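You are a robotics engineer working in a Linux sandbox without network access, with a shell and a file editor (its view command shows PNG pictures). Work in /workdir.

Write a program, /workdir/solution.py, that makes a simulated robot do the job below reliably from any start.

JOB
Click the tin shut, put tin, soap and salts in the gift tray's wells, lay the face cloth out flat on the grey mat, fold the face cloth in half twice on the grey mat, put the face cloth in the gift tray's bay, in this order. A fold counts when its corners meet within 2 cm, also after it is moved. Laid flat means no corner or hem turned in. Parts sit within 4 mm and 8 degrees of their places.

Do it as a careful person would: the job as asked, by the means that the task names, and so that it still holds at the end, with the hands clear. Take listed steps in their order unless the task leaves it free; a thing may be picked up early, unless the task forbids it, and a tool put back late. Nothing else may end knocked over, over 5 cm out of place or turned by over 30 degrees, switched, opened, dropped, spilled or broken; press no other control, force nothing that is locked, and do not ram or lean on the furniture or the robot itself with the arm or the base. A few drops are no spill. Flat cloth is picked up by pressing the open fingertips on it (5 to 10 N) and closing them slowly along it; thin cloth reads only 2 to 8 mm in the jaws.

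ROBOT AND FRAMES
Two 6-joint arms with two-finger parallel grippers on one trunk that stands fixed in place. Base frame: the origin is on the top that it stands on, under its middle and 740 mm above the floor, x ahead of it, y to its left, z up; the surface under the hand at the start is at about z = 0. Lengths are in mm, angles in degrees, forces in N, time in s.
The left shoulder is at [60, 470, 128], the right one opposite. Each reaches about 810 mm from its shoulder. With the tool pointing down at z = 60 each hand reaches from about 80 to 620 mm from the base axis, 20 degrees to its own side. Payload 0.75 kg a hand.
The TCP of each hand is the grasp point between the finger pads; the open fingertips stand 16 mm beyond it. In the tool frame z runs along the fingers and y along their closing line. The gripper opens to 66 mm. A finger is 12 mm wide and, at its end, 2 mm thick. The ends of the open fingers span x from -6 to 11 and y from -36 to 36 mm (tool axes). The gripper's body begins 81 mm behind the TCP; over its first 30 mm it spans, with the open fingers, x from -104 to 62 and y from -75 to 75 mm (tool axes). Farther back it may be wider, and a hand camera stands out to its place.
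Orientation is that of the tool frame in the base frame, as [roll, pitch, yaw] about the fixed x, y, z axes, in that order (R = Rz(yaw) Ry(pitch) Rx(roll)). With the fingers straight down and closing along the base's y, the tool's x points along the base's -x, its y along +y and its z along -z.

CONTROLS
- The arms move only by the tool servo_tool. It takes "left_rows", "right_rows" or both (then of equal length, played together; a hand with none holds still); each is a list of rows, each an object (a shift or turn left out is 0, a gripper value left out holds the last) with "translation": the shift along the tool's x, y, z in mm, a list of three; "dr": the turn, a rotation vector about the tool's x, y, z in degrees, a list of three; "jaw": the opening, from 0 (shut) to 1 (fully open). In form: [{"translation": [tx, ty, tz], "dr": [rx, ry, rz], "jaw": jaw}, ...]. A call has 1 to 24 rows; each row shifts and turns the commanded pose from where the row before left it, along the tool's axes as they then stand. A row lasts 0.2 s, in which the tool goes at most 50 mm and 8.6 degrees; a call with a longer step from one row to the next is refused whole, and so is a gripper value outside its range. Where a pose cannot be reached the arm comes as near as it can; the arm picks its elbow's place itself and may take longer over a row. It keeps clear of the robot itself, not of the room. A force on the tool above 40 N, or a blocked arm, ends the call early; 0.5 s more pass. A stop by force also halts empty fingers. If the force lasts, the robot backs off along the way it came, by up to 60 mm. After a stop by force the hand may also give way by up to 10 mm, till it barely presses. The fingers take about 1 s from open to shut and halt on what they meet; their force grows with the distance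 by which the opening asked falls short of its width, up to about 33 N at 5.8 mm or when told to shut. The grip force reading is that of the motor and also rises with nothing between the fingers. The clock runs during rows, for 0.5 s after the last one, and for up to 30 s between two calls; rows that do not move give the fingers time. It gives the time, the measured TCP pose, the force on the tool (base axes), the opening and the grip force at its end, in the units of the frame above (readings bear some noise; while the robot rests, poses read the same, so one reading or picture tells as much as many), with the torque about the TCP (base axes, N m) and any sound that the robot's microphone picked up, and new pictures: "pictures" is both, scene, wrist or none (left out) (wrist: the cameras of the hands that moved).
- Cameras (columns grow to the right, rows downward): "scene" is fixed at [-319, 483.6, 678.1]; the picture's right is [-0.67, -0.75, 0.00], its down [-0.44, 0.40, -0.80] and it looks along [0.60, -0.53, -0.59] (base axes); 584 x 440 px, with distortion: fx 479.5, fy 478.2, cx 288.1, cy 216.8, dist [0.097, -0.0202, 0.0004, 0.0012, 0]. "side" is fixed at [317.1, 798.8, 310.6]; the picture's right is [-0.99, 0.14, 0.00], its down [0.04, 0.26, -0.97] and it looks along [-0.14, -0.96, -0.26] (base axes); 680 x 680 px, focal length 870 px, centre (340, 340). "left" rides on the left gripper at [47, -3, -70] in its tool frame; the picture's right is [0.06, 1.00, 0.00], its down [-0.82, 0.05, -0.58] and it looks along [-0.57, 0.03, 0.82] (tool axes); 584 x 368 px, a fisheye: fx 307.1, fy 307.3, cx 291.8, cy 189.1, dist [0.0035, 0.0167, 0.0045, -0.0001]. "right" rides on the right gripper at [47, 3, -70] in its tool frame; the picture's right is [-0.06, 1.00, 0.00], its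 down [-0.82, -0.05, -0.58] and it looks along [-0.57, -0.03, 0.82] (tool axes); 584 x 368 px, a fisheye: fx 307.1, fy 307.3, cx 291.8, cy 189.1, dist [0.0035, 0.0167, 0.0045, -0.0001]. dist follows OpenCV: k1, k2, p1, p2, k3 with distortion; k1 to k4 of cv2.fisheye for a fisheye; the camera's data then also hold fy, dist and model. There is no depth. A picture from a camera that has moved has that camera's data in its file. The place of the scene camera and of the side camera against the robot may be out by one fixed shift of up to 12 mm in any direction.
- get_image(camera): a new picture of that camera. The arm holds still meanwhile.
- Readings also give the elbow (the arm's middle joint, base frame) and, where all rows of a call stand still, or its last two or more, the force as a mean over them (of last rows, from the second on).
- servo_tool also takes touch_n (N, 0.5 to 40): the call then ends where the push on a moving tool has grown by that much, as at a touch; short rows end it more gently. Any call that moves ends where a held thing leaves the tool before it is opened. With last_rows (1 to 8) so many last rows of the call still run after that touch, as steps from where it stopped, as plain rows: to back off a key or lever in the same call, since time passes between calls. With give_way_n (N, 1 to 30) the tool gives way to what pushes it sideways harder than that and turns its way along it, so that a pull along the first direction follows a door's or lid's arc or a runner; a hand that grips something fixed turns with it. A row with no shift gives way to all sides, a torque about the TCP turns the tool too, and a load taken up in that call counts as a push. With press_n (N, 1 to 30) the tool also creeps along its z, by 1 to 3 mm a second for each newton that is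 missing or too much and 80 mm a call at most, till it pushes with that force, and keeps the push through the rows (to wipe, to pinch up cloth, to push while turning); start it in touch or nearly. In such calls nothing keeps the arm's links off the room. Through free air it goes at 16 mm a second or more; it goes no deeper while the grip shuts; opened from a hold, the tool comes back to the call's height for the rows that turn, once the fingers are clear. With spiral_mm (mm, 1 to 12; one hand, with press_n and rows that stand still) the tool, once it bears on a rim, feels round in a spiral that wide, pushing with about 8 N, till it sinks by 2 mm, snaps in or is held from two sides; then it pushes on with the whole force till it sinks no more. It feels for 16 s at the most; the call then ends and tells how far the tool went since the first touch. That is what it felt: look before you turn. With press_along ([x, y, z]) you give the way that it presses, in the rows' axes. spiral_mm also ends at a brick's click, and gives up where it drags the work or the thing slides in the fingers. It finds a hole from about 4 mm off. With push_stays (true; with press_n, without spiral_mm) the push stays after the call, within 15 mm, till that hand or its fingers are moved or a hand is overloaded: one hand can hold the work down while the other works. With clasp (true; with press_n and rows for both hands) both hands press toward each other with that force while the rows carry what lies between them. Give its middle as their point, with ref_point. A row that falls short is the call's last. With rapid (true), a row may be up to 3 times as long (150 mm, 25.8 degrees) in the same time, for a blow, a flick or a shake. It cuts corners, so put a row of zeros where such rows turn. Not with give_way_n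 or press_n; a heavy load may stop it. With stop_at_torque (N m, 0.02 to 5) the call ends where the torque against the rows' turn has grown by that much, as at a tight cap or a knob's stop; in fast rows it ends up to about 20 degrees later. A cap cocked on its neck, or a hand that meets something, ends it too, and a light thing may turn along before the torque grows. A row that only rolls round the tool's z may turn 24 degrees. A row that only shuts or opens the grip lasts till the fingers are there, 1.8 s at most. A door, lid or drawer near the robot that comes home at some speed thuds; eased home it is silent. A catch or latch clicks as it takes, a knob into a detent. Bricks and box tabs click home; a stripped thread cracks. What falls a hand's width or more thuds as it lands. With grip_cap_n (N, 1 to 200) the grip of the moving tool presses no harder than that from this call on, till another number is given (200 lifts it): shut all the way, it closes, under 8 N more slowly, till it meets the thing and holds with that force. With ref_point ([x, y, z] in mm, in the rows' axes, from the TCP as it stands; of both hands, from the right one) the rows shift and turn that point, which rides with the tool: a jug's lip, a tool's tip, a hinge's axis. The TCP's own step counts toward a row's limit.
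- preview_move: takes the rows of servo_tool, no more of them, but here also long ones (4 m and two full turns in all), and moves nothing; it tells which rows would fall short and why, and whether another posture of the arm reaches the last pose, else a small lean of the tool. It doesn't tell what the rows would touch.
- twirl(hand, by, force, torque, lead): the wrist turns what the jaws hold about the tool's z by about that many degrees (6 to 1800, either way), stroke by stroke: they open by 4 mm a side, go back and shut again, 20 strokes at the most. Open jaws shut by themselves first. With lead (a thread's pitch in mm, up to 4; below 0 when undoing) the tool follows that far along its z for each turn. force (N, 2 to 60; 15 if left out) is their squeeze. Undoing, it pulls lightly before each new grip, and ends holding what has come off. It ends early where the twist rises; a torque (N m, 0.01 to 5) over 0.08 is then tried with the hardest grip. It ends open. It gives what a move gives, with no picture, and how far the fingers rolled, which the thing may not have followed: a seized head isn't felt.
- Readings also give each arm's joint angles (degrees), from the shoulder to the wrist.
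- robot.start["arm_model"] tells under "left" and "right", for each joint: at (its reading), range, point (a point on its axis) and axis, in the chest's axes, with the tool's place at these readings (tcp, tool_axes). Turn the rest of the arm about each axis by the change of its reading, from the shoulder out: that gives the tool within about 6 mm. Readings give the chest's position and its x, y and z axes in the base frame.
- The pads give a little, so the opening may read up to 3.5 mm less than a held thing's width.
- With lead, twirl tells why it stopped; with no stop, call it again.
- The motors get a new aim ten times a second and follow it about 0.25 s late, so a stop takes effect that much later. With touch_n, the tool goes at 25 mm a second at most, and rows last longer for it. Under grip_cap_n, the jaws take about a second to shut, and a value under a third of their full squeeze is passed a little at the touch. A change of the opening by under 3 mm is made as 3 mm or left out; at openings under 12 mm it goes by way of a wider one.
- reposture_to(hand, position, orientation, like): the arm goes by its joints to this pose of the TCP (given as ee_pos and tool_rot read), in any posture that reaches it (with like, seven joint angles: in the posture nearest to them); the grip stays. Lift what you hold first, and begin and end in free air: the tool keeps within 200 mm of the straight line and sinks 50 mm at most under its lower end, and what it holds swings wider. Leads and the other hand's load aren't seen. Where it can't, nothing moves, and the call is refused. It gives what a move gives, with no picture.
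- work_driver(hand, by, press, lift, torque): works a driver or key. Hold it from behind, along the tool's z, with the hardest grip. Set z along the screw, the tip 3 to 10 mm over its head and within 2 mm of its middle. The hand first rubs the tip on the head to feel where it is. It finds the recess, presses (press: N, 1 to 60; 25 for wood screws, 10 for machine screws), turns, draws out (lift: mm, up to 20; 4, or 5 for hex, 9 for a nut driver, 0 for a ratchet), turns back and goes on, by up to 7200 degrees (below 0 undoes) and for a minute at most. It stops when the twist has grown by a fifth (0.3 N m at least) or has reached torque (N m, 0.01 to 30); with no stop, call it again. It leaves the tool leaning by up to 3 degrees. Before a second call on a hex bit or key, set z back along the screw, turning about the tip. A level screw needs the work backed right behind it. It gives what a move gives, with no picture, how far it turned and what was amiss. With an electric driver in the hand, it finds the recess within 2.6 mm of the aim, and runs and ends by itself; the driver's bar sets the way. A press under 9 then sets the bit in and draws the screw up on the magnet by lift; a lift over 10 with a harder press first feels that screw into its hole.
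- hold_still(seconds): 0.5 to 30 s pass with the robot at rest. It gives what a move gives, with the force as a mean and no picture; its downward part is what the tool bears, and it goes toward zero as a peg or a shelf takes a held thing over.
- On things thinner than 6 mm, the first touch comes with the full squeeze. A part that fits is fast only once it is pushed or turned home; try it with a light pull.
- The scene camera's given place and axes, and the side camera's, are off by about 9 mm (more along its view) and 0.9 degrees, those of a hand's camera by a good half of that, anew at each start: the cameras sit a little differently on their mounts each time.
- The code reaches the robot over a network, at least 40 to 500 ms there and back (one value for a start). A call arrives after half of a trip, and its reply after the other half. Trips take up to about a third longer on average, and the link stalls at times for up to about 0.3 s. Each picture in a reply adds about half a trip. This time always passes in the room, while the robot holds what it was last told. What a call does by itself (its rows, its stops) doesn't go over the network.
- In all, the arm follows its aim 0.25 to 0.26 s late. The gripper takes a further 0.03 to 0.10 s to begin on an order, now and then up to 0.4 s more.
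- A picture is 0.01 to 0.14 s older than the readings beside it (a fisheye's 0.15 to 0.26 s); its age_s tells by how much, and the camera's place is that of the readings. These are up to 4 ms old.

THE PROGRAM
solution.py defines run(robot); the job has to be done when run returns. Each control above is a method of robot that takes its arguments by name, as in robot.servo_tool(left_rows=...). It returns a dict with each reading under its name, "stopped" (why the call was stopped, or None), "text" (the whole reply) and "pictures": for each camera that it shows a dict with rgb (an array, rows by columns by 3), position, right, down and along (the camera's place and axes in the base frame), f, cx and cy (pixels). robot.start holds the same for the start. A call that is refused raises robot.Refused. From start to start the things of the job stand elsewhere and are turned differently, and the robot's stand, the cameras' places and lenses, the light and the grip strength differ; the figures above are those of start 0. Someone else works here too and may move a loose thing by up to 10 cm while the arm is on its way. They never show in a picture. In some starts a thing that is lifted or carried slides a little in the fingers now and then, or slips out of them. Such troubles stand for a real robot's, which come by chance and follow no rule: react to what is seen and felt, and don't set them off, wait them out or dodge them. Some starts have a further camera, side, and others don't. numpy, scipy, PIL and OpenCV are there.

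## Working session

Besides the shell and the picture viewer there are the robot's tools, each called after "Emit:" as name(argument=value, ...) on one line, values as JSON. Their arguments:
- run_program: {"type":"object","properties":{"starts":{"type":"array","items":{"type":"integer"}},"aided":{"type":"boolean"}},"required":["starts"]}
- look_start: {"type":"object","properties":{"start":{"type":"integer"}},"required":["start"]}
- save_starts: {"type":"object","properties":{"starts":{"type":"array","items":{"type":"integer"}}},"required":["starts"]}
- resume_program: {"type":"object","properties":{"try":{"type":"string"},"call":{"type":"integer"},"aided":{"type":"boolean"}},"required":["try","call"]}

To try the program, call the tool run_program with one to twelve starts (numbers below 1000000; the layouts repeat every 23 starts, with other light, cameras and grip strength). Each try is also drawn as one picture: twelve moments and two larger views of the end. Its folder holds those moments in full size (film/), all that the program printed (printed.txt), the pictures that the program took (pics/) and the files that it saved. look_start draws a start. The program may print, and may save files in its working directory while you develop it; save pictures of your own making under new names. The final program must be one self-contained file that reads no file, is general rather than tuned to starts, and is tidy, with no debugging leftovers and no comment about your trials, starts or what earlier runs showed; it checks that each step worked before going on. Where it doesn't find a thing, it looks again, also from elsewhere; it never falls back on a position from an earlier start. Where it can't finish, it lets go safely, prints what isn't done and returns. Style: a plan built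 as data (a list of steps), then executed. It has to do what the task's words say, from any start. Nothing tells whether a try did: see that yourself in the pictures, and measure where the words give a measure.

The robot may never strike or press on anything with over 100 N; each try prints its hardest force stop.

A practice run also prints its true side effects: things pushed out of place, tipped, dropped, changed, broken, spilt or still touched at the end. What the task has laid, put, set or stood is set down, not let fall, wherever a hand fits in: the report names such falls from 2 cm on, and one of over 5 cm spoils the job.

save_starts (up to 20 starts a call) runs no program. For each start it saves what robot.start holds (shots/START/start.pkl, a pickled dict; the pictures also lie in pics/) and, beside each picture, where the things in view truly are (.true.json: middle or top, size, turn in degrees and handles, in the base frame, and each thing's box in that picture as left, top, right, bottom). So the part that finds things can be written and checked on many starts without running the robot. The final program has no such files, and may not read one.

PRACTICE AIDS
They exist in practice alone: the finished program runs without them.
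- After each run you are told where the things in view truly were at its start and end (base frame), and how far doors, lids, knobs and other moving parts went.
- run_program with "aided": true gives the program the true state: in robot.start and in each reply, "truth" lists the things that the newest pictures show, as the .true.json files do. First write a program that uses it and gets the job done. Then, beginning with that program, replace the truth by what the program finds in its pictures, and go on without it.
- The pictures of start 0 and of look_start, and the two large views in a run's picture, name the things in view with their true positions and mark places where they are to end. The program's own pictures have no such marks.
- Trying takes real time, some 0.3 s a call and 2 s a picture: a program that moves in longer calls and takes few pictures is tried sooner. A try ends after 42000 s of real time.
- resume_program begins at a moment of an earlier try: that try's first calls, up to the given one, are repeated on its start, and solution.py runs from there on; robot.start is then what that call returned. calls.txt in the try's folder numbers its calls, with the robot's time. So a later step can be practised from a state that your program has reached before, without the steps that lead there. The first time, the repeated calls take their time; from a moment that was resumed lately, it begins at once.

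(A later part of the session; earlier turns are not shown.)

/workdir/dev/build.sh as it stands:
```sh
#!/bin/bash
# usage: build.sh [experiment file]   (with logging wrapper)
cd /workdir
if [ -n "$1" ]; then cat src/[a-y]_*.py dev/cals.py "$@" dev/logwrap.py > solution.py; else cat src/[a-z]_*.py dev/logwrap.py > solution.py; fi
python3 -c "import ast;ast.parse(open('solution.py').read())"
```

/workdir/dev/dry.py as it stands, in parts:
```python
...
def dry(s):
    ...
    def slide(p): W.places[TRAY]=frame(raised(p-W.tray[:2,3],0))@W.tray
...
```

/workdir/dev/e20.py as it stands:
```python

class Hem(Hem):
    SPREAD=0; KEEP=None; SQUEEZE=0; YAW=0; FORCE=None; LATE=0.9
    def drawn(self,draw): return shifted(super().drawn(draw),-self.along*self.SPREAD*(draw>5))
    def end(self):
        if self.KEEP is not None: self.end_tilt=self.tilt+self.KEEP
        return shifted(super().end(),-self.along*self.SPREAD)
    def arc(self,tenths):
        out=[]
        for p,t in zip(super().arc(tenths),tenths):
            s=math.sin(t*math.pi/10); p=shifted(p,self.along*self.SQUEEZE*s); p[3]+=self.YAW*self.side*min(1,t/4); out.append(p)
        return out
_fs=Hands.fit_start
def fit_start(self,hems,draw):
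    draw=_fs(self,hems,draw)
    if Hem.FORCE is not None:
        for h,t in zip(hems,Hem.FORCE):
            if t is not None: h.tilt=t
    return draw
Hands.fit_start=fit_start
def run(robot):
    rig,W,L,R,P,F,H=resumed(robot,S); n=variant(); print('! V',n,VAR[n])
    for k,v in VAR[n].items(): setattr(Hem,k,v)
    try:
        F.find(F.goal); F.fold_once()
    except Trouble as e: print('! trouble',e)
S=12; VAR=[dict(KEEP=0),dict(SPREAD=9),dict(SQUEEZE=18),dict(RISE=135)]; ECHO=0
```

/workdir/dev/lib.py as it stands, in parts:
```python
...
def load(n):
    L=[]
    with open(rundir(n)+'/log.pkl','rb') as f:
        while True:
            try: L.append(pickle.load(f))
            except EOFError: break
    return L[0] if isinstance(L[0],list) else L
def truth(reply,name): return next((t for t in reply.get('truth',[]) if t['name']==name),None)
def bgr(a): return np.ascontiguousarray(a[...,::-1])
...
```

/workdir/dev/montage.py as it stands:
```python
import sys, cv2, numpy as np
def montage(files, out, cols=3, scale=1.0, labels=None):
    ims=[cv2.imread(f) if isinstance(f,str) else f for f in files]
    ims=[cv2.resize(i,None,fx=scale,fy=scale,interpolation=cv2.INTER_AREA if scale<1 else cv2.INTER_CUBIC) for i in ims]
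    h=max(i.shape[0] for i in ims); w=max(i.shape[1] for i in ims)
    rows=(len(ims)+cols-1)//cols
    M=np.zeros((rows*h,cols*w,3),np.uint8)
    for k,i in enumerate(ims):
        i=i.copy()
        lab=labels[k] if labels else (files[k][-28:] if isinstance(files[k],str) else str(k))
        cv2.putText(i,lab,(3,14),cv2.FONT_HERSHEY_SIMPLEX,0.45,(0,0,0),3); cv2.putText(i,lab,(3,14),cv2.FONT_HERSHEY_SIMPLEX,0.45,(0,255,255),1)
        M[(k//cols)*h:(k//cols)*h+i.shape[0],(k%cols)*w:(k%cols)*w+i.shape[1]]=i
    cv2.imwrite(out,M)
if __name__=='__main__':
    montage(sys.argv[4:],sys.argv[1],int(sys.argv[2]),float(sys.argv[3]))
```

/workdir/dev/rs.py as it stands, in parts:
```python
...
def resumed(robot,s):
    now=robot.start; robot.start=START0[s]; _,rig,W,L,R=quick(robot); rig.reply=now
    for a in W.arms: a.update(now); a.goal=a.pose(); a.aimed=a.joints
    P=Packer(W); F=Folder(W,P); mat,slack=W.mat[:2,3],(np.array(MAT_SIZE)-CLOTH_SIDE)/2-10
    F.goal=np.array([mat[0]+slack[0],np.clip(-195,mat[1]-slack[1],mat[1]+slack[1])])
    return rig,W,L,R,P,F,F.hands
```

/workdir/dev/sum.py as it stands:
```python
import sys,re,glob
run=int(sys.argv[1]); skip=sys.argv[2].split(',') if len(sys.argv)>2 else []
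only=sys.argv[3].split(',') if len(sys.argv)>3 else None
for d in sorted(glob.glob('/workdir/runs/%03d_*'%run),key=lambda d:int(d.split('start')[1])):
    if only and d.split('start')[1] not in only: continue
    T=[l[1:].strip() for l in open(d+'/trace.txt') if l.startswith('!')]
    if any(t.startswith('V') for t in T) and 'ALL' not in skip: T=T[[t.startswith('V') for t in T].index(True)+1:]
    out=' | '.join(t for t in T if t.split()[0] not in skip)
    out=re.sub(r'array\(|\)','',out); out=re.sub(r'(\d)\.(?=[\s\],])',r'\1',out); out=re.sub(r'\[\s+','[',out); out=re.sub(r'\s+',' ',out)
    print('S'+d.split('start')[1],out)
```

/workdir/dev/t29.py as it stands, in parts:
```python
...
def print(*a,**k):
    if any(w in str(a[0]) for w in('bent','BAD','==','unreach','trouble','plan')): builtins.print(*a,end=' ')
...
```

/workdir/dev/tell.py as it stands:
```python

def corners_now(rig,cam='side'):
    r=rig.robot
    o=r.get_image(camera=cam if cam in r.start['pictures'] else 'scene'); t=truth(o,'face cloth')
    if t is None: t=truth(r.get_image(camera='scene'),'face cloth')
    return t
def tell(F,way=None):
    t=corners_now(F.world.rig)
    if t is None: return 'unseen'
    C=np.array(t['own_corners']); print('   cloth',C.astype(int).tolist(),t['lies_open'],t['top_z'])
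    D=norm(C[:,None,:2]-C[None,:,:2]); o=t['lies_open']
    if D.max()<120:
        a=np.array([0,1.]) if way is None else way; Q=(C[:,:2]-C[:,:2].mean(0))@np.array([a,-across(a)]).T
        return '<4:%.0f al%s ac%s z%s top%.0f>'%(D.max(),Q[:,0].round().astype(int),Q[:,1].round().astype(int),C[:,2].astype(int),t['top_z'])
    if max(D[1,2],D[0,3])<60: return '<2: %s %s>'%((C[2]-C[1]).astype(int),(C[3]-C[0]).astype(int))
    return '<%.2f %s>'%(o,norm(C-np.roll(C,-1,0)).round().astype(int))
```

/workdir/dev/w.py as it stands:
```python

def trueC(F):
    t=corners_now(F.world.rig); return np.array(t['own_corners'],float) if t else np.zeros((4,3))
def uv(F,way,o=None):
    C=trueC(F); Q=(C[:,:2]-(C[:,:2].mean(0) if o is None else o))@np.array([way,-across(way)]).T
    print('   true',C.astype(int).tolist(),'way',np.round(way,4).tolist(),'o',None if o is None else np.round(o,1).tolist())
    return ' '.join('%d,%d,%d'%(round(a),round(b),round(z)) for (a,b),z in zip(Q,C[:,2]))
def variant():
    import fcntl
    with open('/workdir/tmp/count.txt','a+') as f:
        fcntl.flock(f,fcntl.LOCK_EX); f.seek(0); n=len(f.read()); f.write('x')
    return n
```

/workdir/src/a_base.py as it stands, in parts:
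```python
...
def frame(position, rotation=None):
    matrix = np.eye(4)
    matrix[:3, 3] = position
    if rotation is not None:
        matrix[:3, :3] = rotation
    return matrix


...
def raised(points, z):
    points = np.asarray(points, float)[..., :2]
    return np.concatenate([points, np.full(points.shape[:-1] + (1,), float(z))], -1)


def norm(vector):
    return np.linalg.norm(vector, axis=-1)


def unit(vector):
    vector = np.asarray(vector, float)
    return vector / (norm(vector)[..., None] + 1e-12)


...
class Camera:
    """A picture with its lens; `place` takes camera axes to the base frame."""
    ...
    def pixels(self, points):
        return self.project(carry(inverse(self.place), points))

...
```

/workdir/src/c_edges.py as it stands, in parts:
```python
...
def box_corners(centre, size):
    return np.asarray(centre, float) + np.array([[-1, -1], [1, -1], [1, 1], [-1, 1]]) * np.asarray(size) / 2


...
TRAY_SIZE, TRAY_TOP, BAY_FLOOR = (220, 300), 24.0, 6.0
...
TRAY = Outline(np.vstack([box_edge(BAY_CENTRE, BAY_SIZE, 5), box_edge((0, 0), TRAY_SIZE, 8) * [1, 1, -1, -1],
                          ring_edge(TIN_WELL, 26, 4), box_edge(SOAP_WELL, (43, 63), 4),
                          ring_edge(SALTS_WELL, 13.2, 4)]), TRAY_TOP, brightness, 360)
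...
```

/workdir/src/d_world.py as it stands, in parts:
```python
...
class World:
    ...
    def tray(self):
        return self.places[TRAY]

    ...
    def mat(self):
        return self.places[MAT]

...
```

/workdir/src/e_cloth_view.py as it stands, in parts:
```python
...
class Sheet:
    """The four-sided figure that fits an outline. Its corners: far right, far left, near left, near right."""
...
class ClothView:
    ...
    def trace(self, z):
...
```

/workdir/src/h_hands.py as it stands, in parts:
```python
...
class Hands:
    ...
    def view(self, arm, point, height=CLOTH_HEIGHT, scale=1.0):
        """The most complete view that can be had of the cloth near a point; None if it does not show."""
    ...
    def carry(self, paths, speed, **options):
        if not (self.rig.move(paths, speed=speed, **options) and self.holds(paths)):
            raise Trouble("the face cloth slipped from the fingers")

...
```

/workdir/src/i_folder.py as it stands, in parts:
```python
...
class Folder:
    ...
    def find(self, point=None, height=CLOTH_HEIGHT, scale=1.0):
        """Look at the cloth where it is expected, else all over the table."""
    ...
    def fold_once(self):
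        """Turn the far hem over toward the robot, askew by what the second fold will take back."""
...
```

Emit:
resume_program(try="030_start12", call=32, aided=true)

```text
start 12: the program ran to its end; ended at 162 s after 29 calls; force stops 0; side effects: none; picture: runs/037_start12/film.png
truly, at the start (base frame, mm): scrub tin middle [222.0, 262.0, 23.0], turned -75.0 degrees; soap bar middle [156.0, 144.0, 20.0], turned -83.0 degrees; bath salt tube middle [249.0, 166.0, 37.0], turned -75.0 degrees; tin lid middle [129.0, 236.0, 12.0], turned -75.0 degrees; face cloth middle [309.0, -542.0, 23.0], its own corners [[299.0, -616.0, 5.0], [359.0, -537.0, 3.0], [291.0, -402.0, 3.0], [231.0, -619.0, 4.0]], 32% lying open; grey mat top [185.0, -210.0, 0.0], turned 90.0 degrees; gift tray's bay top [183.0, 201.0, 6.0], turned -75.0 degrees; gift tray middle [223.0, 211.0, 12.0], turned -75.0 degrees
truly, at the end (base frame, mm): scrub tin middle [222.0, 262.0, 23.0], turned -75.0 degrees; soap bar middle [156.0, 144.0, 20.0], turned -83.0 degrees; bath salt tube middle [249.0, 166.0, 37.0], turned -75.0 degrees; tin lid middle [129.0, 236.0, 12.0], turned -75.0 degrees; face cloth middle [218.0, -200.0, 8.0], its own corners [[200.0, -334.0, 16.0], [269.0, -71.0, 25.0], [139.0, -66.0, 3.0], [143.0, -335.0, 5.0]], 50% lying open; grey mat top [185.0, -210.0, 0.0], turned 90.0 degrees; gift tray's bay top [183.0, 201.0, 6.0], turned -75.0 degrees; gift tray middle [223.0, 211.0, 12.0], turned -75.0 degrees
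wall 197 s |
```

Emit:
resume_program(try="030_start12", call=32, aided=true)

```text
start 12: the program ran to its end; ended at 111 s after 5 calls; force stops 0; side effects: none; picture: runs/038_start12/film.png
truly, at the start (base frame, mm): scrub tin middle [222.0, 262.0, 23.0], turned -75.0 degrees; soap bar middle [156.0, 144.0, 20.0], turned -83.0 degrees; bath salt tube middle [249.0, 166.0, 37.0], turned -75.0 degrees; tin lid middle [129.0, 236.0, 12.0], turned -75.0 degrees; face cloth middle [309.0, -542.0, 23.0], its own corners [[299.0, -616.0, 5.0], [359.0, -537.0, 3.0], [291.0, -402.0, 3.0], [231.0, -619.0, 4.0]], 32% lying open; grey mat top [185.0, -210.0, 0.0], turned 90.0 degrees; gift tray's bay top [183.0, 201.0, 6.0], turned -75.0 degrees; gift tray middle [223.0, 211.0, 12.0], turned -75.0 degrees
truly, at the end (base frame, mm): scrub tin middle [222.0, 262.0, 23.0], turned -75.0 degrees; soap bar middle [156.0, 144.0, 20.0], turned -83.0 degrees; bath salt tube middle [249.0, 166.0, 37.0], turned -75.0 degrees; tin lid middle [129.0, 236.0, 12.0], turned -75.0 degrees; face cloth middle [219.0, -201.0, 3.0], its own corners [[346.0, -353.0, 3.0], [361.0, -84.0, 4.0], [91.0, -49.0, 3.0], [74.0, -320.0, 5.0]], 98% lying open; grey mat top [185.0, -210.0, 0.0], turned 90.0 degrees; gift tray's bay top [183.0, 201.0, 6.0], turned -75.0 degrees; gift tray middle [223.0, 211.0, 12.0], turned -75.0 degrees
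wall 24 s |
```

Emit:
resume_program(try="030_start12", call=32, aided=true)

```text
start 12: the program ran to its end; ended at 111 s after 5 calls; force stops 0; side effects: none; picture: runs/039_start12/film.png
truly, at the start (base frame, mm): scrub tin middle [222.0, 262.0, 23.0], turned -75.0 degrees; soap bar middle [156.0, 144.0, 20.0], turned -83.0 degrees; bath salt tube middle [249.0, 166.0, 37.0], turned -75.0 degrees; tin lid middle [129.0, 236.0, 12.0], turned -75.0 degrees; face cloth middle [309.0, -542.0, 23.0], its own corners [[299.0, -616.0, 5.0], [359.0, -537.0, 3.0], [291.0, -402.0, 3.0], [231.0, -619.0, 4.0]], 32% lying open; grey mat top [185.0, -210.0, 0.0], turned 90.0 degrees; gift tray's bay top [183.0, 201.0, 6.0], turned -75.0 degrees; gift tray middle [223.0, 211.0, 12.0], turned -75.0 degrees
truly, at the end (base frame, mm): scrub tin middle [222.0, 262.0, 23.0], turned -75.0 degrees; soap bar middle [156.0, 144.0, 20.0], turned -83.0 degrees; bath salt tube middle [249.0, 166.0, 37.0], turned -75.0 degrees; tin lid middle [129.0, 236.0, 12.0], turned -75.0 degrees; face cloth middle [219.0, -201.0, 3.0], its own corners [[346.0, -353.0, 3.0], [361.0, -84.0, 4.0], [91.0, -49.0, 3.0], [74.0, -320.0, 5.0]], 98% lying open; grey mat top [185.0, -210.0, 0.0], turned 90.0 degrees; gift tray's bay top [183.0, 201.0, 6.0], turned -75.0 degrees; gift tray middle [223.0, 211.0, 12.0], turned -75.0 degrees
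wall 23 s |
```

```bash
cd /workdir && for r in 36 37 38 39; do python3 dev/sum.py $r corner,strip,ALL; done
```

```text
S12 V 0 {'KEEP': 0} | plan 32 47 0 0 -266,-288,3 -264,-18,4 8,0,3 8,-272,5 | took [6.1, 8.2] [[-3, -7, 4], [-1, 2, 4]] -255,-280,2 -250,-32,9 -11,-3,3 -13,-280,6 | taut [[395.4, -109.6, 4.7], [377.8, -334.6, 10.8]] -227,-277,7 -225,-28,11 15,-6,3 12,-283,6 | apex ['38.3', '40.8'] -160,-262,95 -166,-14,88 0,-1,3 -6,-277,6 | down [[0, -1, 2], [1, 2, 1]] -57,-250,9 -62,-16,18 -3,-1,3 -4,-278,6 | open -66,-261,14 -70,-4,18 -2,-1,3 -4,-278,6 | done -66,-260,14 -71,-1,19 0,-1,3 -4,-276,6 <0.51 [259 73 275 65]>
S12 V 1 {'SPREAD': 9} | plan 32 48 35 8 -266,-287,3 -263,-18,4 8,0,3 8,-272,5 | took [6.5, 7.8] [[-2, -5, 4], [0, 3, 3]] -256,-280,2 -251,-28,10 -12,-4,3 -15,-281,6 | taut [[390.8, -103.4, 4.6], [375.3, -341 , 9 ]] -229,-286,9 -219,-21,11 21,-10,3 13,-286,6 | apex ['58.3', '41.6'] -144,-268,110 -148,-4,99 19,0,3 11,-275,6 | down [[-4, -3, 4], [0, 3, 2]] -35,-270,34 -72,-10,37 21,0,3 12,-275,5 | open -44,-268,16 -106,-1,23 22,0,3 12,-272,6 | done -46,-267,16 -98,0,25 32,-4,3 10,-272,5 <0.50 [272 132 269 58]>
S12 V 2 {'SQUEEZE': 18} | trouble there is no room to fold the face cloth
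S12 V 3 {'RISE': 135} | trouble there is no room to fold the face cloth
```

```bash
cd /workdir && cat > tmp/t.py <<'E'
exec(open('/workdir/dev/dry.py').read())
for s in range(20):
    F=dry(s); F.world.places[TRAY]=F.world.tray if F.tray_home is None else frame(raised(F.tray_home-F.world.tray[:2,3],0))@F.world.tray
    print(s,F.world.mat[:2,3],'goal',F.goal,'tray corners',sorted(carry(F.world.tray,raised(box_corners((0,0),TRAY_SIZE),0))[:,:2].round().tolist(),key=lambda p:p[1])[:2], F.tray_home is not None)
E
python3 tmp/t.py
python3 - <<'E'
p='/workdir/dev/e20.py'; s=open(p).read()
s=s[:s.index('def run(robot)')]+'''def run(robot):
    n=variant(); v=dict(VAR[n]); rig,W,L,R,P,F,H=resumed(robot,v.pop('S')); print('! V',n,VAR[n])
    for k in v: setattr(Hem,k,v[k])
    try:
        F.find(F.goal)
        if 'RUB' in v:
            c=Sheet(F.view.outline).corners; p=c[1]+unit(c[2]-c[1])*70+unit(c[0]-c[1])*20; H.slide({R:(p,p+v['RUB'])}); F.find(F.goal+v['RUB'])
        F.fold_once()
    except Trouble as e: print('! trouble',e)
VAR=[dict(S=1,FORCE=(28,28)),dict(S=12,RUB=(-10,50))]; ECHO=0
'''
open(p,'w').write(s)
E
: > tmp/count.txt; dev/build.sh dev/rs.py dev/tell.py dev/w.py dev/e20.py
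```

```text
0 [ 185. -160.] goal [ 225. -190.] tray corners [[288.0, -11.0], [104.0, 109.0]] False
1 [ 185. -110.] goal [ 225. -140.] tray corners [[402.0, 21.0], [102.0, 32.0]] False
2 [ 185. -110.] goal [ 225. -140.] tray corners [[269.0, 75.0], [457.0, 188.0]] False
3 [ 185. -210.] goal [ 225. -195.] tray corners [[387.0, 69.0], [89.0, 100.0]] False
4 [ 185. -210.] goal [ 225. -195.] tray corners [[54.0, 92.0], [353.0, 113.0]] False
5 [185. -60.] goal [225. -90.] tray corners [[171.0, 77.0], [461.0, 155.0]] False
6 [ 185. -110.] goal [ 225. -140.] tray corners [[147.0, 26.0], [365.0, 56.0]] False
7 [ 185. -210.] goal [ 225. -195.] tray corners [[157.0, 26.0], [376.0, 45.0]] False
8 [ 185. -160.] goal [ 225. -190.] tray corners [[274.0, -126.0], [441.0, 18.0]] True
9 [ 185. -210.] goal [ 225. -195.] tray corners [[280.0, 33.0], [438.0, 186.0]] False
10 [ 185. -110.] goal [ 225. -140.] tray corners [[357.0, 43.0], [139.0, 73.0]] False
11 [ 185. -210.] goal [ 225. -195.] tray corners [[254.0, -16.0], [83.0, 123.0]] False
12 [ 185. -210.] goal [ 225. -195.] tray corners [[106.0, 67.0], [396.0, 144.0]] False
13 [ 185. -210.] goal [ 225. -195.] tray corners [[253.0, 17.0], [421.0, 158.0]] False
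14 [ 185. -110.] goal [ 225. -140.] tray corners [[320.0, 15.0], [138.0, 138.0]] False
15 [ 185. -110.] goal [ 225. -140.] tray corners [[297.0, -105.0], [453.0, 51.0]] True
16 [ 185. -110.] goal [ 225. -140.] tray corners [[383.0, 82.0], [90.0, 144.0]] False
17 [ 185. -210.] goal [ 225. -195.] tray corners [[253.0, -106.0], [97.0, 50.0]] True
18 [ 185. -160.] goal [ 225. -190.] tray corners [[162.0, 79.0], [462.0, 84.0]] False
19 [ 135. -160.] goal [ 175. -190.] tray corners [[37.0, 75.0], [317.0, 182.0]] False
```

Emit:
resume_program(try="030_start1", call=24, aided=true)

```text
start 1: the program ran to its end; ended at 162 s after 36 calls; force stops 0; side effects: none; picture: runs/040_start1/film.png
truly, at the start (base frame, mm): scrub tin middle [242.0, 87.0, 23.0], turned 88.0 degrees; soap bar middle [340.0, 181.0, 20.0], turned 80.0 degrees; bath salt tube middle [244.0, 187.0, 37.0], turned 88.0 degrees; tin lid middle [339.0, 85.0, 12.0], turned 88.0 degrees; face cloth middle [306.0, -437.0, 22.0], its own corners [[272.0, -508.0, 3.0], [355.0, -454.0, 3.0], [352.0, -302.0, 3.0], [209.0, -481.0, 4.0]], 33% lying open; grey mat top [185.0, -110.0, 0.0], turned 90.0 degrees; gift tray's bay top [297.0, 135.0, 6.0], turned 88.0 degrees; gift tray middle [256.0, 136.0, 12.0], turned 88.0 degrees; cotton bud pot middle [675.0, -380.0, 48.0], turned -75.0 degrees
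truly, at the end (base frame, mm): scrub tin middle [242.0, 87.0, 23.0], turned 88.0 degrees; soap bar middle [340.0, 181.0, 20.0], turned 80.0 degrees; bath salt tube middle [244.0, 187.0, 37.0], turned 88.0 degrees; tin lid middle [339.0, 85.0, 12.0], turned 88.0 degrees; face cloth middle [232.0, -136.0, 6.0], its own corners [[159.0, -278.0, 3.0], [171.0, -267.0, 16.0], [185.0, 4.0, 12.0], [157.0, 0.0, 7.0]], 54% lying open; grey mat top [185.0, -110.0, 0.0], turned 90.0 degrees; gift tray's bay top [297.0, 135.0, 6.0], turned 88.0 degrees; gift tray middle [256.0, 136.0, 12.0], turned 88.0 degrees
wall 306 s |
```

Emit:
resume_program(try="030_start12", call=32, aided=true)

```text
start 12: the program ran to its end; ended at 183 s after 37 calls; force stops 0; side effects: none; picture: runs/041_start12/film.png
truly, at the start (base frame, mm): scrub tin middle [222.0, 262.0, 23.0], turned -75.0 degrees; soap bar middle [156.0, 144.0, 20.0], turned -83.0 degrees; bath salt tube middle [249.0, 166.0, 37.0], turned -75.0 degrees; tin lid middle [129.0, 236.0, 12.0], turned -75.0 degrees; face cloth middle [309.0, -542.0, 23.0], its own corners [[299.0, -616.0, 5.0], [359.0, -537.0, 3.0], [291.0, -402.0, 3.0], [231.0, -619.0, 4.0]], 32% lying open; grey mat top [185.0, -210.0, 0.0], turned 90.0 degrees; gift tray's bay top [183.0, 201.0, 6.0], turned -75.0 degrees; gift tray middle [223.0, 211.0, 12.0], turned -75.0 degrees
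truly, at the end (base frame, mm): scrub tin middle [222.0, 262.0, 23.0], turned -75.0 degrees; soap bar middle [156.0, 144.0, 20.0], turned -83.0 degrees; bath salt tube middle [249.0, 166.0, 37.0], turned -75.0 degrees; tin lid middle [129.0, 236.0, 12.0], turned -75.0 degrees; face cloth middle [216.0, -165.0, 6.0], its own corners [[149.0, -301.0, 6.0], [152.0, -29.0, 14.0], [144.0, -31.0, 3.0], [162.0, -307.0, 4.0]], 52% lying open; grey mat top [185.0, -210.0, 0.0], turned 90.0 degrees; gift tray's bay top [183.0, 201.0, 6.0], turned -75.0 degrees; gift tray middle [223.0, 211.0, 12.0], turned -75.0 degrees
wall 504 s |
```

```bash
cd /workdir && for r in 40 41; do python3 dev/sum.py $r corner,strip,ALL; done
```

```text
S1 V 0 {'S': 1, 'FORCE': (28, 28} | plan 28 42 45 8 -5,-278,3 -280,-272,4 -281,3,3 -5,-1,7 | took [4.4, 4.2] [[-2, -9, 4], [0, 4, 5]] -31,-280,3 -270,-266,6 -271,-8,3 -33,-1,6 | taut [[384.1, -24.9, 5.7], [389.4, -245.5, 11.2]] -6,-278,3 -245,-267,13 -245,-3,5 -7,0,6 | apex ['46.2', '41.5'] -6,-278,3 -151,-268,108 -164,-1,96 -7,0,6 | down [[1, 1, 1], [1, -2, -1]] -6,-278,3 -55,-263,33 -79,-6,35 -7,0,6 | open -6,-278,3 -30,-260,41 -42,-5,40 -7,0,6 | done -6,-278,3 -18,-267,16 -35,4,12 -7,0,7 <0.54 [21 271 29 278]>
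S12 V 1 {'S': 12, 'RUB': (-10, 50} | plan 12 43 45 8 -271,-279,3 -270,-8,4 3,0,3 3,-276,6 | took [5.7, 6.5] [[-5, -5, 2], [-2, 2, 3]] -263,-270,3 -252,-18,2 -14,0,3 -20,-277,6 | taut [[388.7, -50.2, 5.3], [396.7, -274.9, 9.4]] -238,-271,13 -236,-13,6 5,5,3 7,-272,6 | apex ['42.7', '39.5'] -145,-275,115 -151,-13,96 5,4,3 6,-274,6 | down [[2, -1, -0], [1, -1, 0]] -37,-271,37 -69,-9,30 6,3,3 6,-274,5 | open 3,-263,46 -31,-9,53 6,3,3 6,-274,6 | done 18,-267,6 -3,4,14 6,3,3 6,-274,4 <2: [-8 -2 -11] [13 -6 -2]>
```

```bash
cd /workdir
for s in 24 29 31 32 36; do echo == $s; awk '/^! step lay/{on=1} on&&/^!  plan/{exit} on' runs/035_start$s/trace.txt | grep -E '^(   corners|   cloth|!  draw)' | sed -E 's/array\(//g; s/\)//g; s/\. / /g; s/ +/ /g' | head -5 | cut -c1-210; done; python3 dev/tags.py 35 24,29,32,36 right sheet:0 4 1.0 >/dev/null
```

```text
== 24
 corners [([ 204., -482.], 26, 2.4, ([ 347., -301.], -134, 3.3]
 cloth [[363, -381, 3], [421, -288, 4], [444, -18, 3], [209, -155, 6]] 0.68 38.0
 corners [([ 356., -382.], 91, 2.2, ([ 201., -156.], -15, 2.5, ([440., -16.], -126, 4.1]
 cloth [[96, -277, 3], [371, -272, 4], [373, 3, 3], [97, -1, 6]] 1.0 6.0
 corners [([369., 6.], -132, 1.9, ([ 89., -282.], 46, 1.9, ([90., -0.], -43, 2.2, ([ 366., -279.], 134, 2.5]
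== 29
 corners [([ 173., -460.], 35, 2.0, ([ 203., -290.], -36, 3.8, ([ 307., -515.], 110, 3.9, ([ 301., -262.], -124, 4.3, ([ 333., -370.], -153, 5.0]
 cloth [[313, -337, 3], [402, -287, 4], [436, -22, 3], [195, -153, 4]] 0.66 41.0
 corners [([ 187., -153.], -16, 2.7, ([ 298., -347.], 70, 3.8, ([432., -19.], -123, 3.9, ([ 371., -334.], 135, 4.1]
 cloth [[99, -328, 3], [370, -333, 4], [398, -68, 3], [127, -63, 4]] 0.96 8.0
 corners [([ 93., -332.], 43, 1.7, ([393., -69.], -139, 1.8, ([ 365., -337.], 130, 2.2, ([119., -62.], -47, 2.3]
== 31
 corners [([ 200., -501.], 38, 2.1, ([ 333., -312.], -127, 3.1, ([ 236., -332.], -41, 3.3, ([ 326., -562.], 107, 4.3]
 cloth [[345, -424, 3], [419, -333, 4], [440, -64, 3], [199, -193, 5]] 0.72 40.0
 corners [([ 201., -196.], -16, 2.5, ([445., -64.], -123, 4.1]
! draw [ 430 -258.] [ 96 -27.]
! draw [ 252 -221.] [-135 37.]
== 32
 corners [([ 214., -597.], 44, 2.4, ([ 330., -391.], -121, 3.1, ([ 369., -496.], -146, 3.6]
 cloth [[366, -444, 3], [447, -346, 4], [440, -76, 3], [209, -220, 6]] 0.75 39.0
 corners [([ 367., -442.], 92, 1.4, ([ 204., -219.], -15, 2.6, ([441., -70.], -118, 3.7]
 cloth [[350, -371, 3], [375, -102, 4], [106, -57, 3], [77, -325, 7]] 0.98 8.0
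 corners [([ 353., -372.], 126, 2.2, ([375., -97.], -141, 2.2, ([ 75., -329.], 30, 2.6, ([102., -52.], -51, 3.4]
== 36
 corners [([ 226., -552.], 49, 2.0, ([ 296., -340.], -110, 3.3, ([ 359., -580.], 117, 3.6, ([ 211., -386.], -17, 3.9]
 cloth [[344, -440, 3], [440, -337, 4], [433, -68, 3], [197, -208, 4]] 0.76 37.0
 corners [([ 199., -210.], -18, 2.3, ([ 343., -443.], 87, 2.4, ([437., -69.], -115, 3.3]
 cloth [[349, -361, 3], [371, -100, 4], [102, -48, 3], [76, -319, 5]] 0.97 18.0
 corners [([ 349., -366.], 126, 1.4, ([ 374., -103.], -144, 2.4, ([ 78., -321.], 33, 2.5, ([105., -47.], -54, 2.7]
```

```bash
cd /workdir && cat > tmp/t.py <<'E'
exec(open('/workdir/dev/lib.py').read())
ims=[];labs=[]
for s in (29,34):
    d='/workdir/runs/035_start%d'%s; L=load(d); n=0; marks=[]
    for l in open(d+'/trace.txt'):
        if l.startswith('#'): n=int(l.split()[0][1:])
        if l.startswith('!'): marks.append((l[1:].split()[0],n))
    for name,k,cam in (('square',0,'right'),('stack',0,'left'),('took',2,'side'),('hang',0,'side'),('laid',0,'side'),('bay',0,'left')):
        n=[n for t,n in marks if t==name][k]
        i=next(i for i in range(n,-1,-1) if cam in (L[i]['out'].get('pictures') or {})); pic=L[i]['out']['pictures'][cam]; im=bgr(pic['rgb'])
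        if cam=='side':
            C=Camera(pic); t=truth(L[i]['out'],'face cloth'); p=np.array(t['centre']); u,v=C.pixels(p); r=C.focal[0]*150/norm(p-C.place[:3,3])
            im=cv2.warpAffine(im,np.array([[260/r,0,260-u*260/r],[0,260/r,184-v*260/r]]),(520,368),flags=cv2.INTER_CUBIC)
        else: im=im[:,32:552]
        ims.append(im); labs.append('%d #%d %s'%(s,i,name))
montage(ims,'/workdir/tmp/m1.png',3,1.0,labs)
E
python3 tmp/t.py; grep -A12 '^!  stack' runs/035_start34/trace.txt | cut -c1-170
```

```text
!  stack [7.3 1.7] <4:24 al[  3   3   7 -12] ac[ 10   0   0 -10] z[18 14  3 18] top32>
#189 t471.8 w1739 L [ 152.8 -120.8   37.9] F[0. 2. 3.] g66.0/0  
#190 t472.8 w1751 L [ 153.  -119.3   25.4] F[-0.  3.  5.] g66.0/0  
#191 t477.3 w1830 L [ 151.4 -120.6   24.9] F[-2.  1.  6.] g8.5/28  
#192 get_image side
   cloth [[142, -105, 34], [133, -105, 20], [137, -90, 3], [134, -109, 13]] 0.22 40.0
!  took 8.5 <4:19 al[-3 -3 12 -7] ac[ 6 -4  0 -2] z[34 20  3 13] top40>
#193 t481.8 w1915 L [ 217.2 -169.2  243.6] F[  4. -16.   4.] g7.8/27  
#194 get_image side
   cloth [[208, -151, 240], [199, -160, 229], [162, -200, 27], [201, -166, 225]] 0.15 264.0
!  hang 7.8 <4:67 al[ 18   9 -31   3] ac[ 16   6 -30   8] z[240 229  27 225] top264>
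#195 t485.7 w1975 L [249.9  32.8 257.7] F[  6. -15.   6.] g7.5/26  
#196 t490.6 w2032 L [233.  196.1  33. ] F[ 3. -6. -2.] g7.5/26  
```

View /workdir/tmp/m1.png

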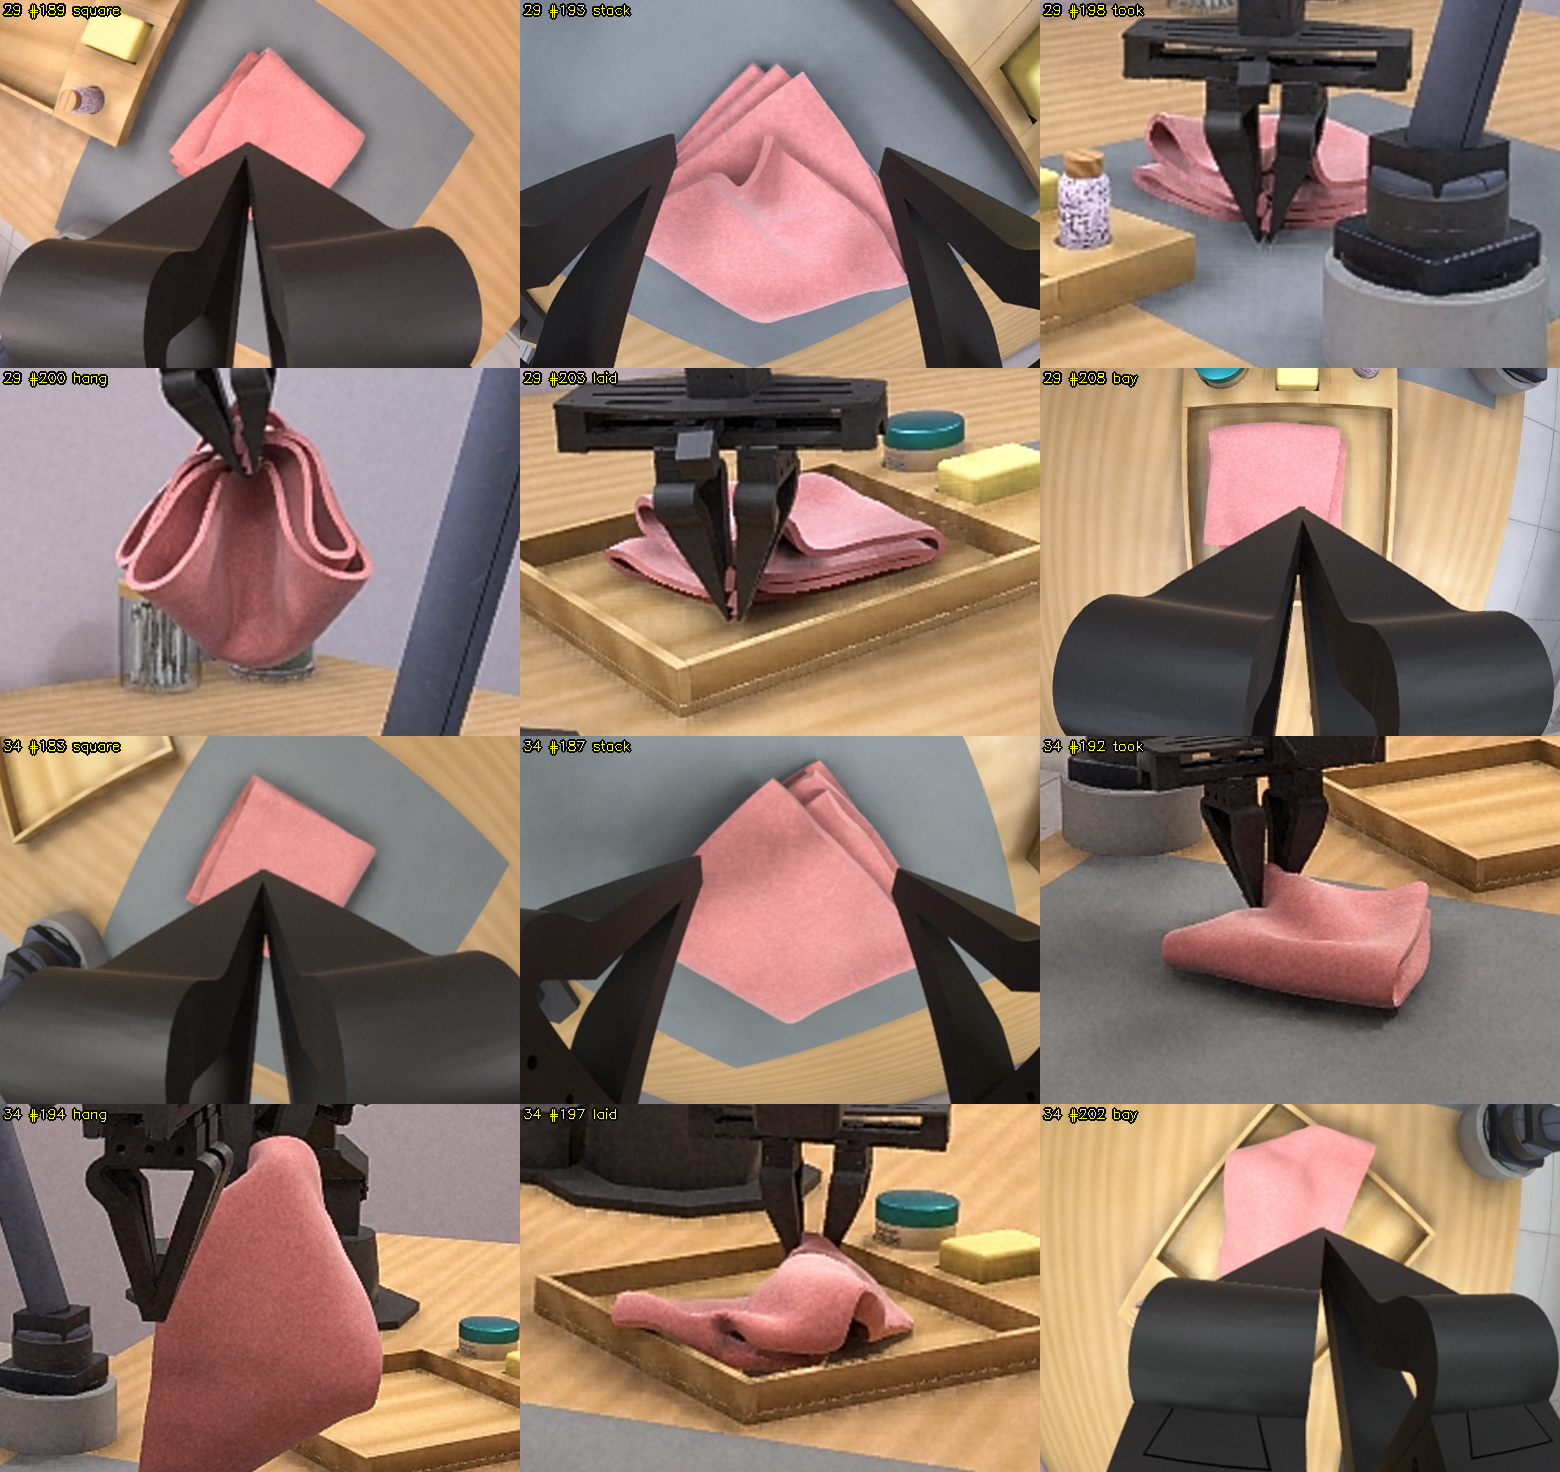

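```bash
cd /workdir && for s in 28 35 23; do echo == $s; awk '/sits the tin/{on=1} /sits the salts/{exit} on' runs/035_start$s/trace.txt | grep -E '^(   (spot the soap|in jaws|felt|down)|!)' | sed -E 's/\. / /g; s/ +/ /g' | tr '\n' '|' | sed 's/spot the soap/sp/g' | cut -c1-1900; echo; done; cat src/f_parts_view.py | sed -n 1,142p
```

```text
== 28
! sits the tin 0.97 [0 1.2 1.3] 0.0| sp 0.96 [ 48.1 -83 6 ]| sp 0.96 [ 47.5 -82.2 6 ]| in jaws 0.94 [-0.6 -0.1 0.5] 39.1| in jaws 0.95 [-0.2 0.1 0.4] 39.1| in jaws 0.97 [ 0.2 0.1 -0.1] 39.1|! again the soap| sp 0.85 [-24.3 -65.7 6 ]| sp 0.98 [-24.3 -64.4 6 ]| sp 0.97 [-24 -63.7 6 ]| in jaws 0.94 [-0.2 0.1 0.3] 38.9| in jaws 0.94 [-0.1 0.1 0.3] 38.9| felt [-0.6 1.1 -6.5 -0.3 -0.2 0.4] [ 3 -7.4 -2.7]| down [-0.5 0.5 -9.8 0.1 0 -0.4] [ 1.1 -1.3 9.1]|! sits the soap 0.38 [1.2 1.2 1.9] 0.2|! again the soap| sp 0.34 [ 8.3 106.5 14 ]| sp 0.34 [ 8.2 111.4 14 ]| sp 0.05 [ 8.1 109.4 14 ]| sp 0.62 [ 13.6 -59 6 ]| sp 0.00 [ 16.7 -59.5 6 ]|! again the soap| sp 0.00 [ 14.8 -61.2 6 ]| sp 0.40 [88.7 90.9 24 ]| sp 0.36 [ 8.5 -56.4 6 ]| sp 0.29 [ 7.7 104.6 24 ]| sp 0.84 [ 7.7 106.4 24 ]| sp 0.51 [ 71.1 139.3 24 ]|! again the soap| sp 0.48 [ 6.8 106.3 24 ]| sp 0.33 [ 13.5 103.5 24 ]| sp 0.22 [-42 4.9 6 ]| sp 0.28 [ 7.7 104.4 24 ]| sp 0.85 [ 9.5 105.7 24 ]| sp 0.45 [ 6.6 107.1 24 ]|! again the soap|! trouble the soap did not go into the well|

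== 35
! sits the tin 0.98 [-0.8 0.1 0.7] 0.0| sp 0.57 [75.2 87.4 24 ]|! again the soap| sp 0.74 [ 48.9 -80.7 6 ]| sp 0.74 [ 47.7 -81.2 6 ]| sp 0.69 [ 47.6 -81.3 6 ]| in jaws 0.96 [-0.1 0.2 0.7] 39.0| in jaws 0.96 [ 0.3 -0.1 -0.1] 39.0| felt [ 0.4 -0.6 -3.9 0.1 -0.1 0 ] [ 4.7 -4.2 -1.9]| down [-0.4 0.7 -9.3 0.2 0 0 ] [ 0.4 -0.3 2.8]|! sits the soap 0.27 [-0.8 3.3 -0.5] 1.0|! again the soap| sp 0.86 [ 7.2 113.3 14 ]| sp 0.79 [ 6.6 106.3 14 ]| sp 0.97 [ 6.6 105.3 14 ]| in jaws 0.95 [-0.4 0.1 1.8] 39.0| in jaws 0.96 [ 0.4 0 -0.1] 39.0| felt [ 1.7 -1.7 -3.9 0.3 0.2 -0 ] [ 6.9 -6 -1.5]| down [-0 -0.9 -8.9 -0.2 0.1 -0.2] [ 0.2 -0.4 1.5]|! sits the soap 0.95 [ 0 -1.1 0.8] -0.3| in jaws 0.91 [ 0.3 0.1 -2.6] 23.4| in jaws 0.94 [-0.2 0.1 2.4] 23.4| felt [-0.4 0.3 -6.9 -0.1 0.2 0 ] [ 5.9 -7.4 -1.3]| down [ -0.6 -0 -16.3 -0.2 -0.1 -0.1] [ 0.7 -1 2.8]|

== 23
! sits the tin 0.97 [-0.4 -0.1 0.7] -0.0| sp 0.95 [ 48.2 -81 6 ]| sp 0.94 [ 48.1 -80.5 6 ]| in jaws 0.93 [-0.5 -0.1 0.9] 38.9| in jaws 0.27 [ 6.3 -4.6 -3.2] 0.0|! again the soap| sp 0.85 [ 46.2 -83.1 6 ]| sp 0.96 [ 46.8 -80.6 6 ]| sp 0.95 [ 46.4 -81.6 6 ]| in jaws 0.94 [-0.2 -0 0.7] 38.9| in jaws 0.97 [ 0.6 0 -0.2] 38.9| felt [-1.1 -0 -7.4 -0 -0.2 0.1] [ 2.7 -8.6 -2.6]| down [-0.8 -0 -9.6 -0 -0 -0.2] [ 1 -1 4.4]|! sits the soap 0.96 [ 0.7 -1 1.1] -0.1| in jaws 0.96 [ 0.5 0 -2.8] 23.3| in jaws 0.97 [ 0.2 -0 1 ] 23.3| felt [ 0.3 0.1 -5 0.1 -0.1 0 ] [ 2.2 -7.7 -2.1]| down [ -0 -0.6 -16.7 0.2 -0 -0.3] [-0.4 -0.5 2.6]|



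# ---------------------------------------------------------------- tin, lid, soap and salts in pictures

def tints(rgb, blur=0.9):
    """Redness, blueness and brightness (logarithmic) against the wood in the picture."""
    red, green, blue = np.moveaxis(np.log(cv2.GaussianBlur(rgb.astype(np.float32), (0, 0), blur) + 8), -1, 0)
    channels = np.array([red - green, blue - green, green])
    wood = (channels[1] < -0.17) & (channels[0] > 0.05) & (green > 4.2)
    return channels - (np.median(channels[:, wood], 1) if wood.sum() > 500 else np.array([0.18, -0.35, 5.2]))[:, None, None]


def ramp(values, low, high):
    return np.clip((values - low) / (high - low), 0, 1)


def is_teal(rgb):
    red, _, _ = tints(rgb)
    return ramp(-red, 0.1, 0.8)


def is_yellow(rgb):
    red, blue, light = tints(rgb)
    return ramp(-red - 0.25 * blue - 0.7 * np.maximum(blue, 0), 0.02, 0.14) * ramp(red, -0.45, -0.3) * ramp(light, -0.9, -0.6)


def is_scrub(rgb):
    red, blue, _ = tints(rgb)
    light = cv2.medianBlur(tints(rgb)[2].astype(np.float32), 5)
    return ramp(blue, 0.02, 0.26) * ramp(light, -0.15, 0.02) * ramp(-red, -0.15, -0.05) * ramp(red, -0.45, -0.3)


def is_lilac(rgb):
    red, blue, light = tints(rgb)
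    return ramp(blue, 0.04, 0.38) * ramp(red, -0.19, -0.13) * ramp(-red, -0.2, -0.1) * ramp(light, -1.2, -0.9)


def cylinder(radius, bottom, top, taper=0.0):
    return np.vstack([raised(ring_edge((0, 0), r, r / 8), z) for r, z in ((radius - taper, bottom), (radius, top))])


def rounded_box(size, radius):
    ways = unit(np.array([way for way in np.ndindex(5, 5, 5) if max(way) == 4 or min(way) == 0]) - 2.0)
    inner = np.asarray(size) / 2 - radius
    corners = np.vstack([ways[(ways * signs >= 0).all(1)] * radius + inner * signs
                         for signs in 2 * np.array(list(np.ndindex(2, 2, 2))) - 1])
    return corners + [0, 0, size[2] / 2]


class Part:
    """A small thing of one colour. Its frame stands on the middle of its foot; the jaws take it across x."""

    def __init__(self, name, size, grip_height, solid, colour, cap=None):
        self.name, self.grip_height, self.solid, self.colour, self.cap = name, grip_height, solid, colour, cap
        self.width, self.length, self.height = size
        self.round = self.width == self.length
        self.radius = self.width / 2 if self.round else math.hypot(self.width, self.length) / 2
        self.bulk = cylinder(self.radius, 0, self.height) if self.round else solid

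    def sunk(self, depth):
        """What shows of the part when it stands in a well."""
        part = copy.copy(self)
        part.solid = np.maximum(self.solid, [-np.inf, -np.inf, depth])
        return part


class PartView:
    """One part's colour in one picture. Fits come with a score from 0 to 1."""

    def __init__(self, part, camera):
        self.part, self.camera = part, camera
        signal = part.colour(camera.rgb).astype(np.float32)
        self.mask = signal > 0.5
        self.falling = cv2.GaussianBlur(-60 * signal, (0, 0), 0.8)
        self.clear = clear_mask(camera.rgb, 2, self.mask)

    def uncapped(self, place):
        return self.clear if self.part.cap is None else self.clear & ~cover(self.camera, carry(place, self.part.cap))

    def rim(self, place):
        """Points of the solid on its outline in the picture, with the outward normals there."""
        pixels = self.camera.pixels(carry(place, self.part.solid))
        order = cv2.convexHull(pixels.astype(np.float32), returnPoints=False)[:, 0]
        order = np.r_[order, order[0]]
        sides = np.diff(pixels[order], axis=0)
        along = np.r_[0, np.cumsum(norm(sides))]
        marks = (np.arange(90) + 0.5) * along[-1] / 90
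        points = np.stack([np.interp(marks, along, values) for values in self.part.solid[order].T], -1)
        return points, -across(unit(sides))[np.searchsorted(along, marks) - 1]

    def score(self, place):
        inside, clear = cover(self.camera, carry(place, self.part.solid)), self.uncapped(place)
        around = ndimage.binary_dilation(inside, iterations=max(3, round(0.12 * math.sqrt(inside.sum())))) & ~inside
        if (inside & clear).sum() < 0.2 * max(inside.sum(), 300) or not (around & clear).any():
            return 0.0
        return float(self.mask[inside & clear].mean() - self.mask[around & clear].mean())

    def refine(self, place, rises=False, reach=24):
        """Slide and turn the part on its foot, and raise it if allowed, till its outline fits."""
        slack = np.array([30, 30, 0.01 if self.part.round else 30, 30 if rises else 0.01])
        values = np.zeros(4)

        def pixels(points, values):
            return self.camera.pixels(carry(place @ flat_frame(*values), points))

        for span in [span for span in (24, 12, 8, 5, 3, 2) if span <= reach]:
            points, normals = self.rim(place @ flat_frame(*values))
            found, weights = feel_edges(self.falling, self.uncapped(place @ flat_frame(*values)),
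                                        pixels(points, values), normals, span)
            values = least_squares(lambda v: np.r_[weights * ((pixels(points, v) - found) * normals).sum(1), v / slack],
                                   values, loss="cauchy", f_scale=span / 4, max_nfev=12).x
        place = place @ flat_frame(*values)
        return place, self.score(place)

    def near(self, place, rises=False):
        return max((self.refine(place, rises, reach) for reach in (8, 24)), key=lambda fit: fit[1])

    def search(self, ground):
        """The best fit anywhere; `ground` gives the height to stand on at a point, or None."""
        labels, _ = ndimage.label(ndimage.binary_opening(self.mask & self.clear, np.ones((3, 3))))
        fits = [(None, 0.0)]
        for label in np.argsort(-np.bincount(labels.ravel())[1:])[:10]:
            pixels, z = np.argwhere(labels == label + 1)[:, ::-1], BAY_FLOOR
            for _ in range(2):
                if z is not None:
                    points = self.camera.on_plane(pixels, z + self.part.solid[:, 2].mean())[:, :2]
                    z = ground(points.mean(0))
            if z is None:
                continue
            _, (first, second), angle = cv2.minAreaRect(points.astype(np.float32))
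            place = flat_frame(*points.mean(0), angle + 90 * (first > second), z)
            if 0.2 < len(pixels) / max(cover(self.camera, carry(place, self.part.solid)).sum(), 100) < 1.8:
                fits.append(self.near(place))
        return max(fits, key=lambda fit: fit[1])


LID = Part("the lid", (52, 52, 12.5), 1.8, cylinder(25.3, 0, 12.3, 0.8), is_teal)
TIN = Part("the open tin", (50, 50, 34), 16, cylinder(23.5, 33, 33.1), is_scrub)
SHUT_TIN = Part("the tin", (52, 52, 38.5), 17, cylinder(25.3, 26.2, 38.5, 0.8), is_teal)
SOAP = Part("the soap", (40, 60, 28), 14, rounded_box((40, 60, 28), 4), is_yellow)
SALTS = Part("the salts", (25, 25, 62), 25, cylinder(12.5, 0, 52), is_lilac, cylinder(12.5, 51, 63))
WELLS = {SHUT_TIN: (TIN_WELL, 12.0), SOAP: (SOAP_WELL, 10.0), SALTS: (SALTS_WELL, 18.0)}
```

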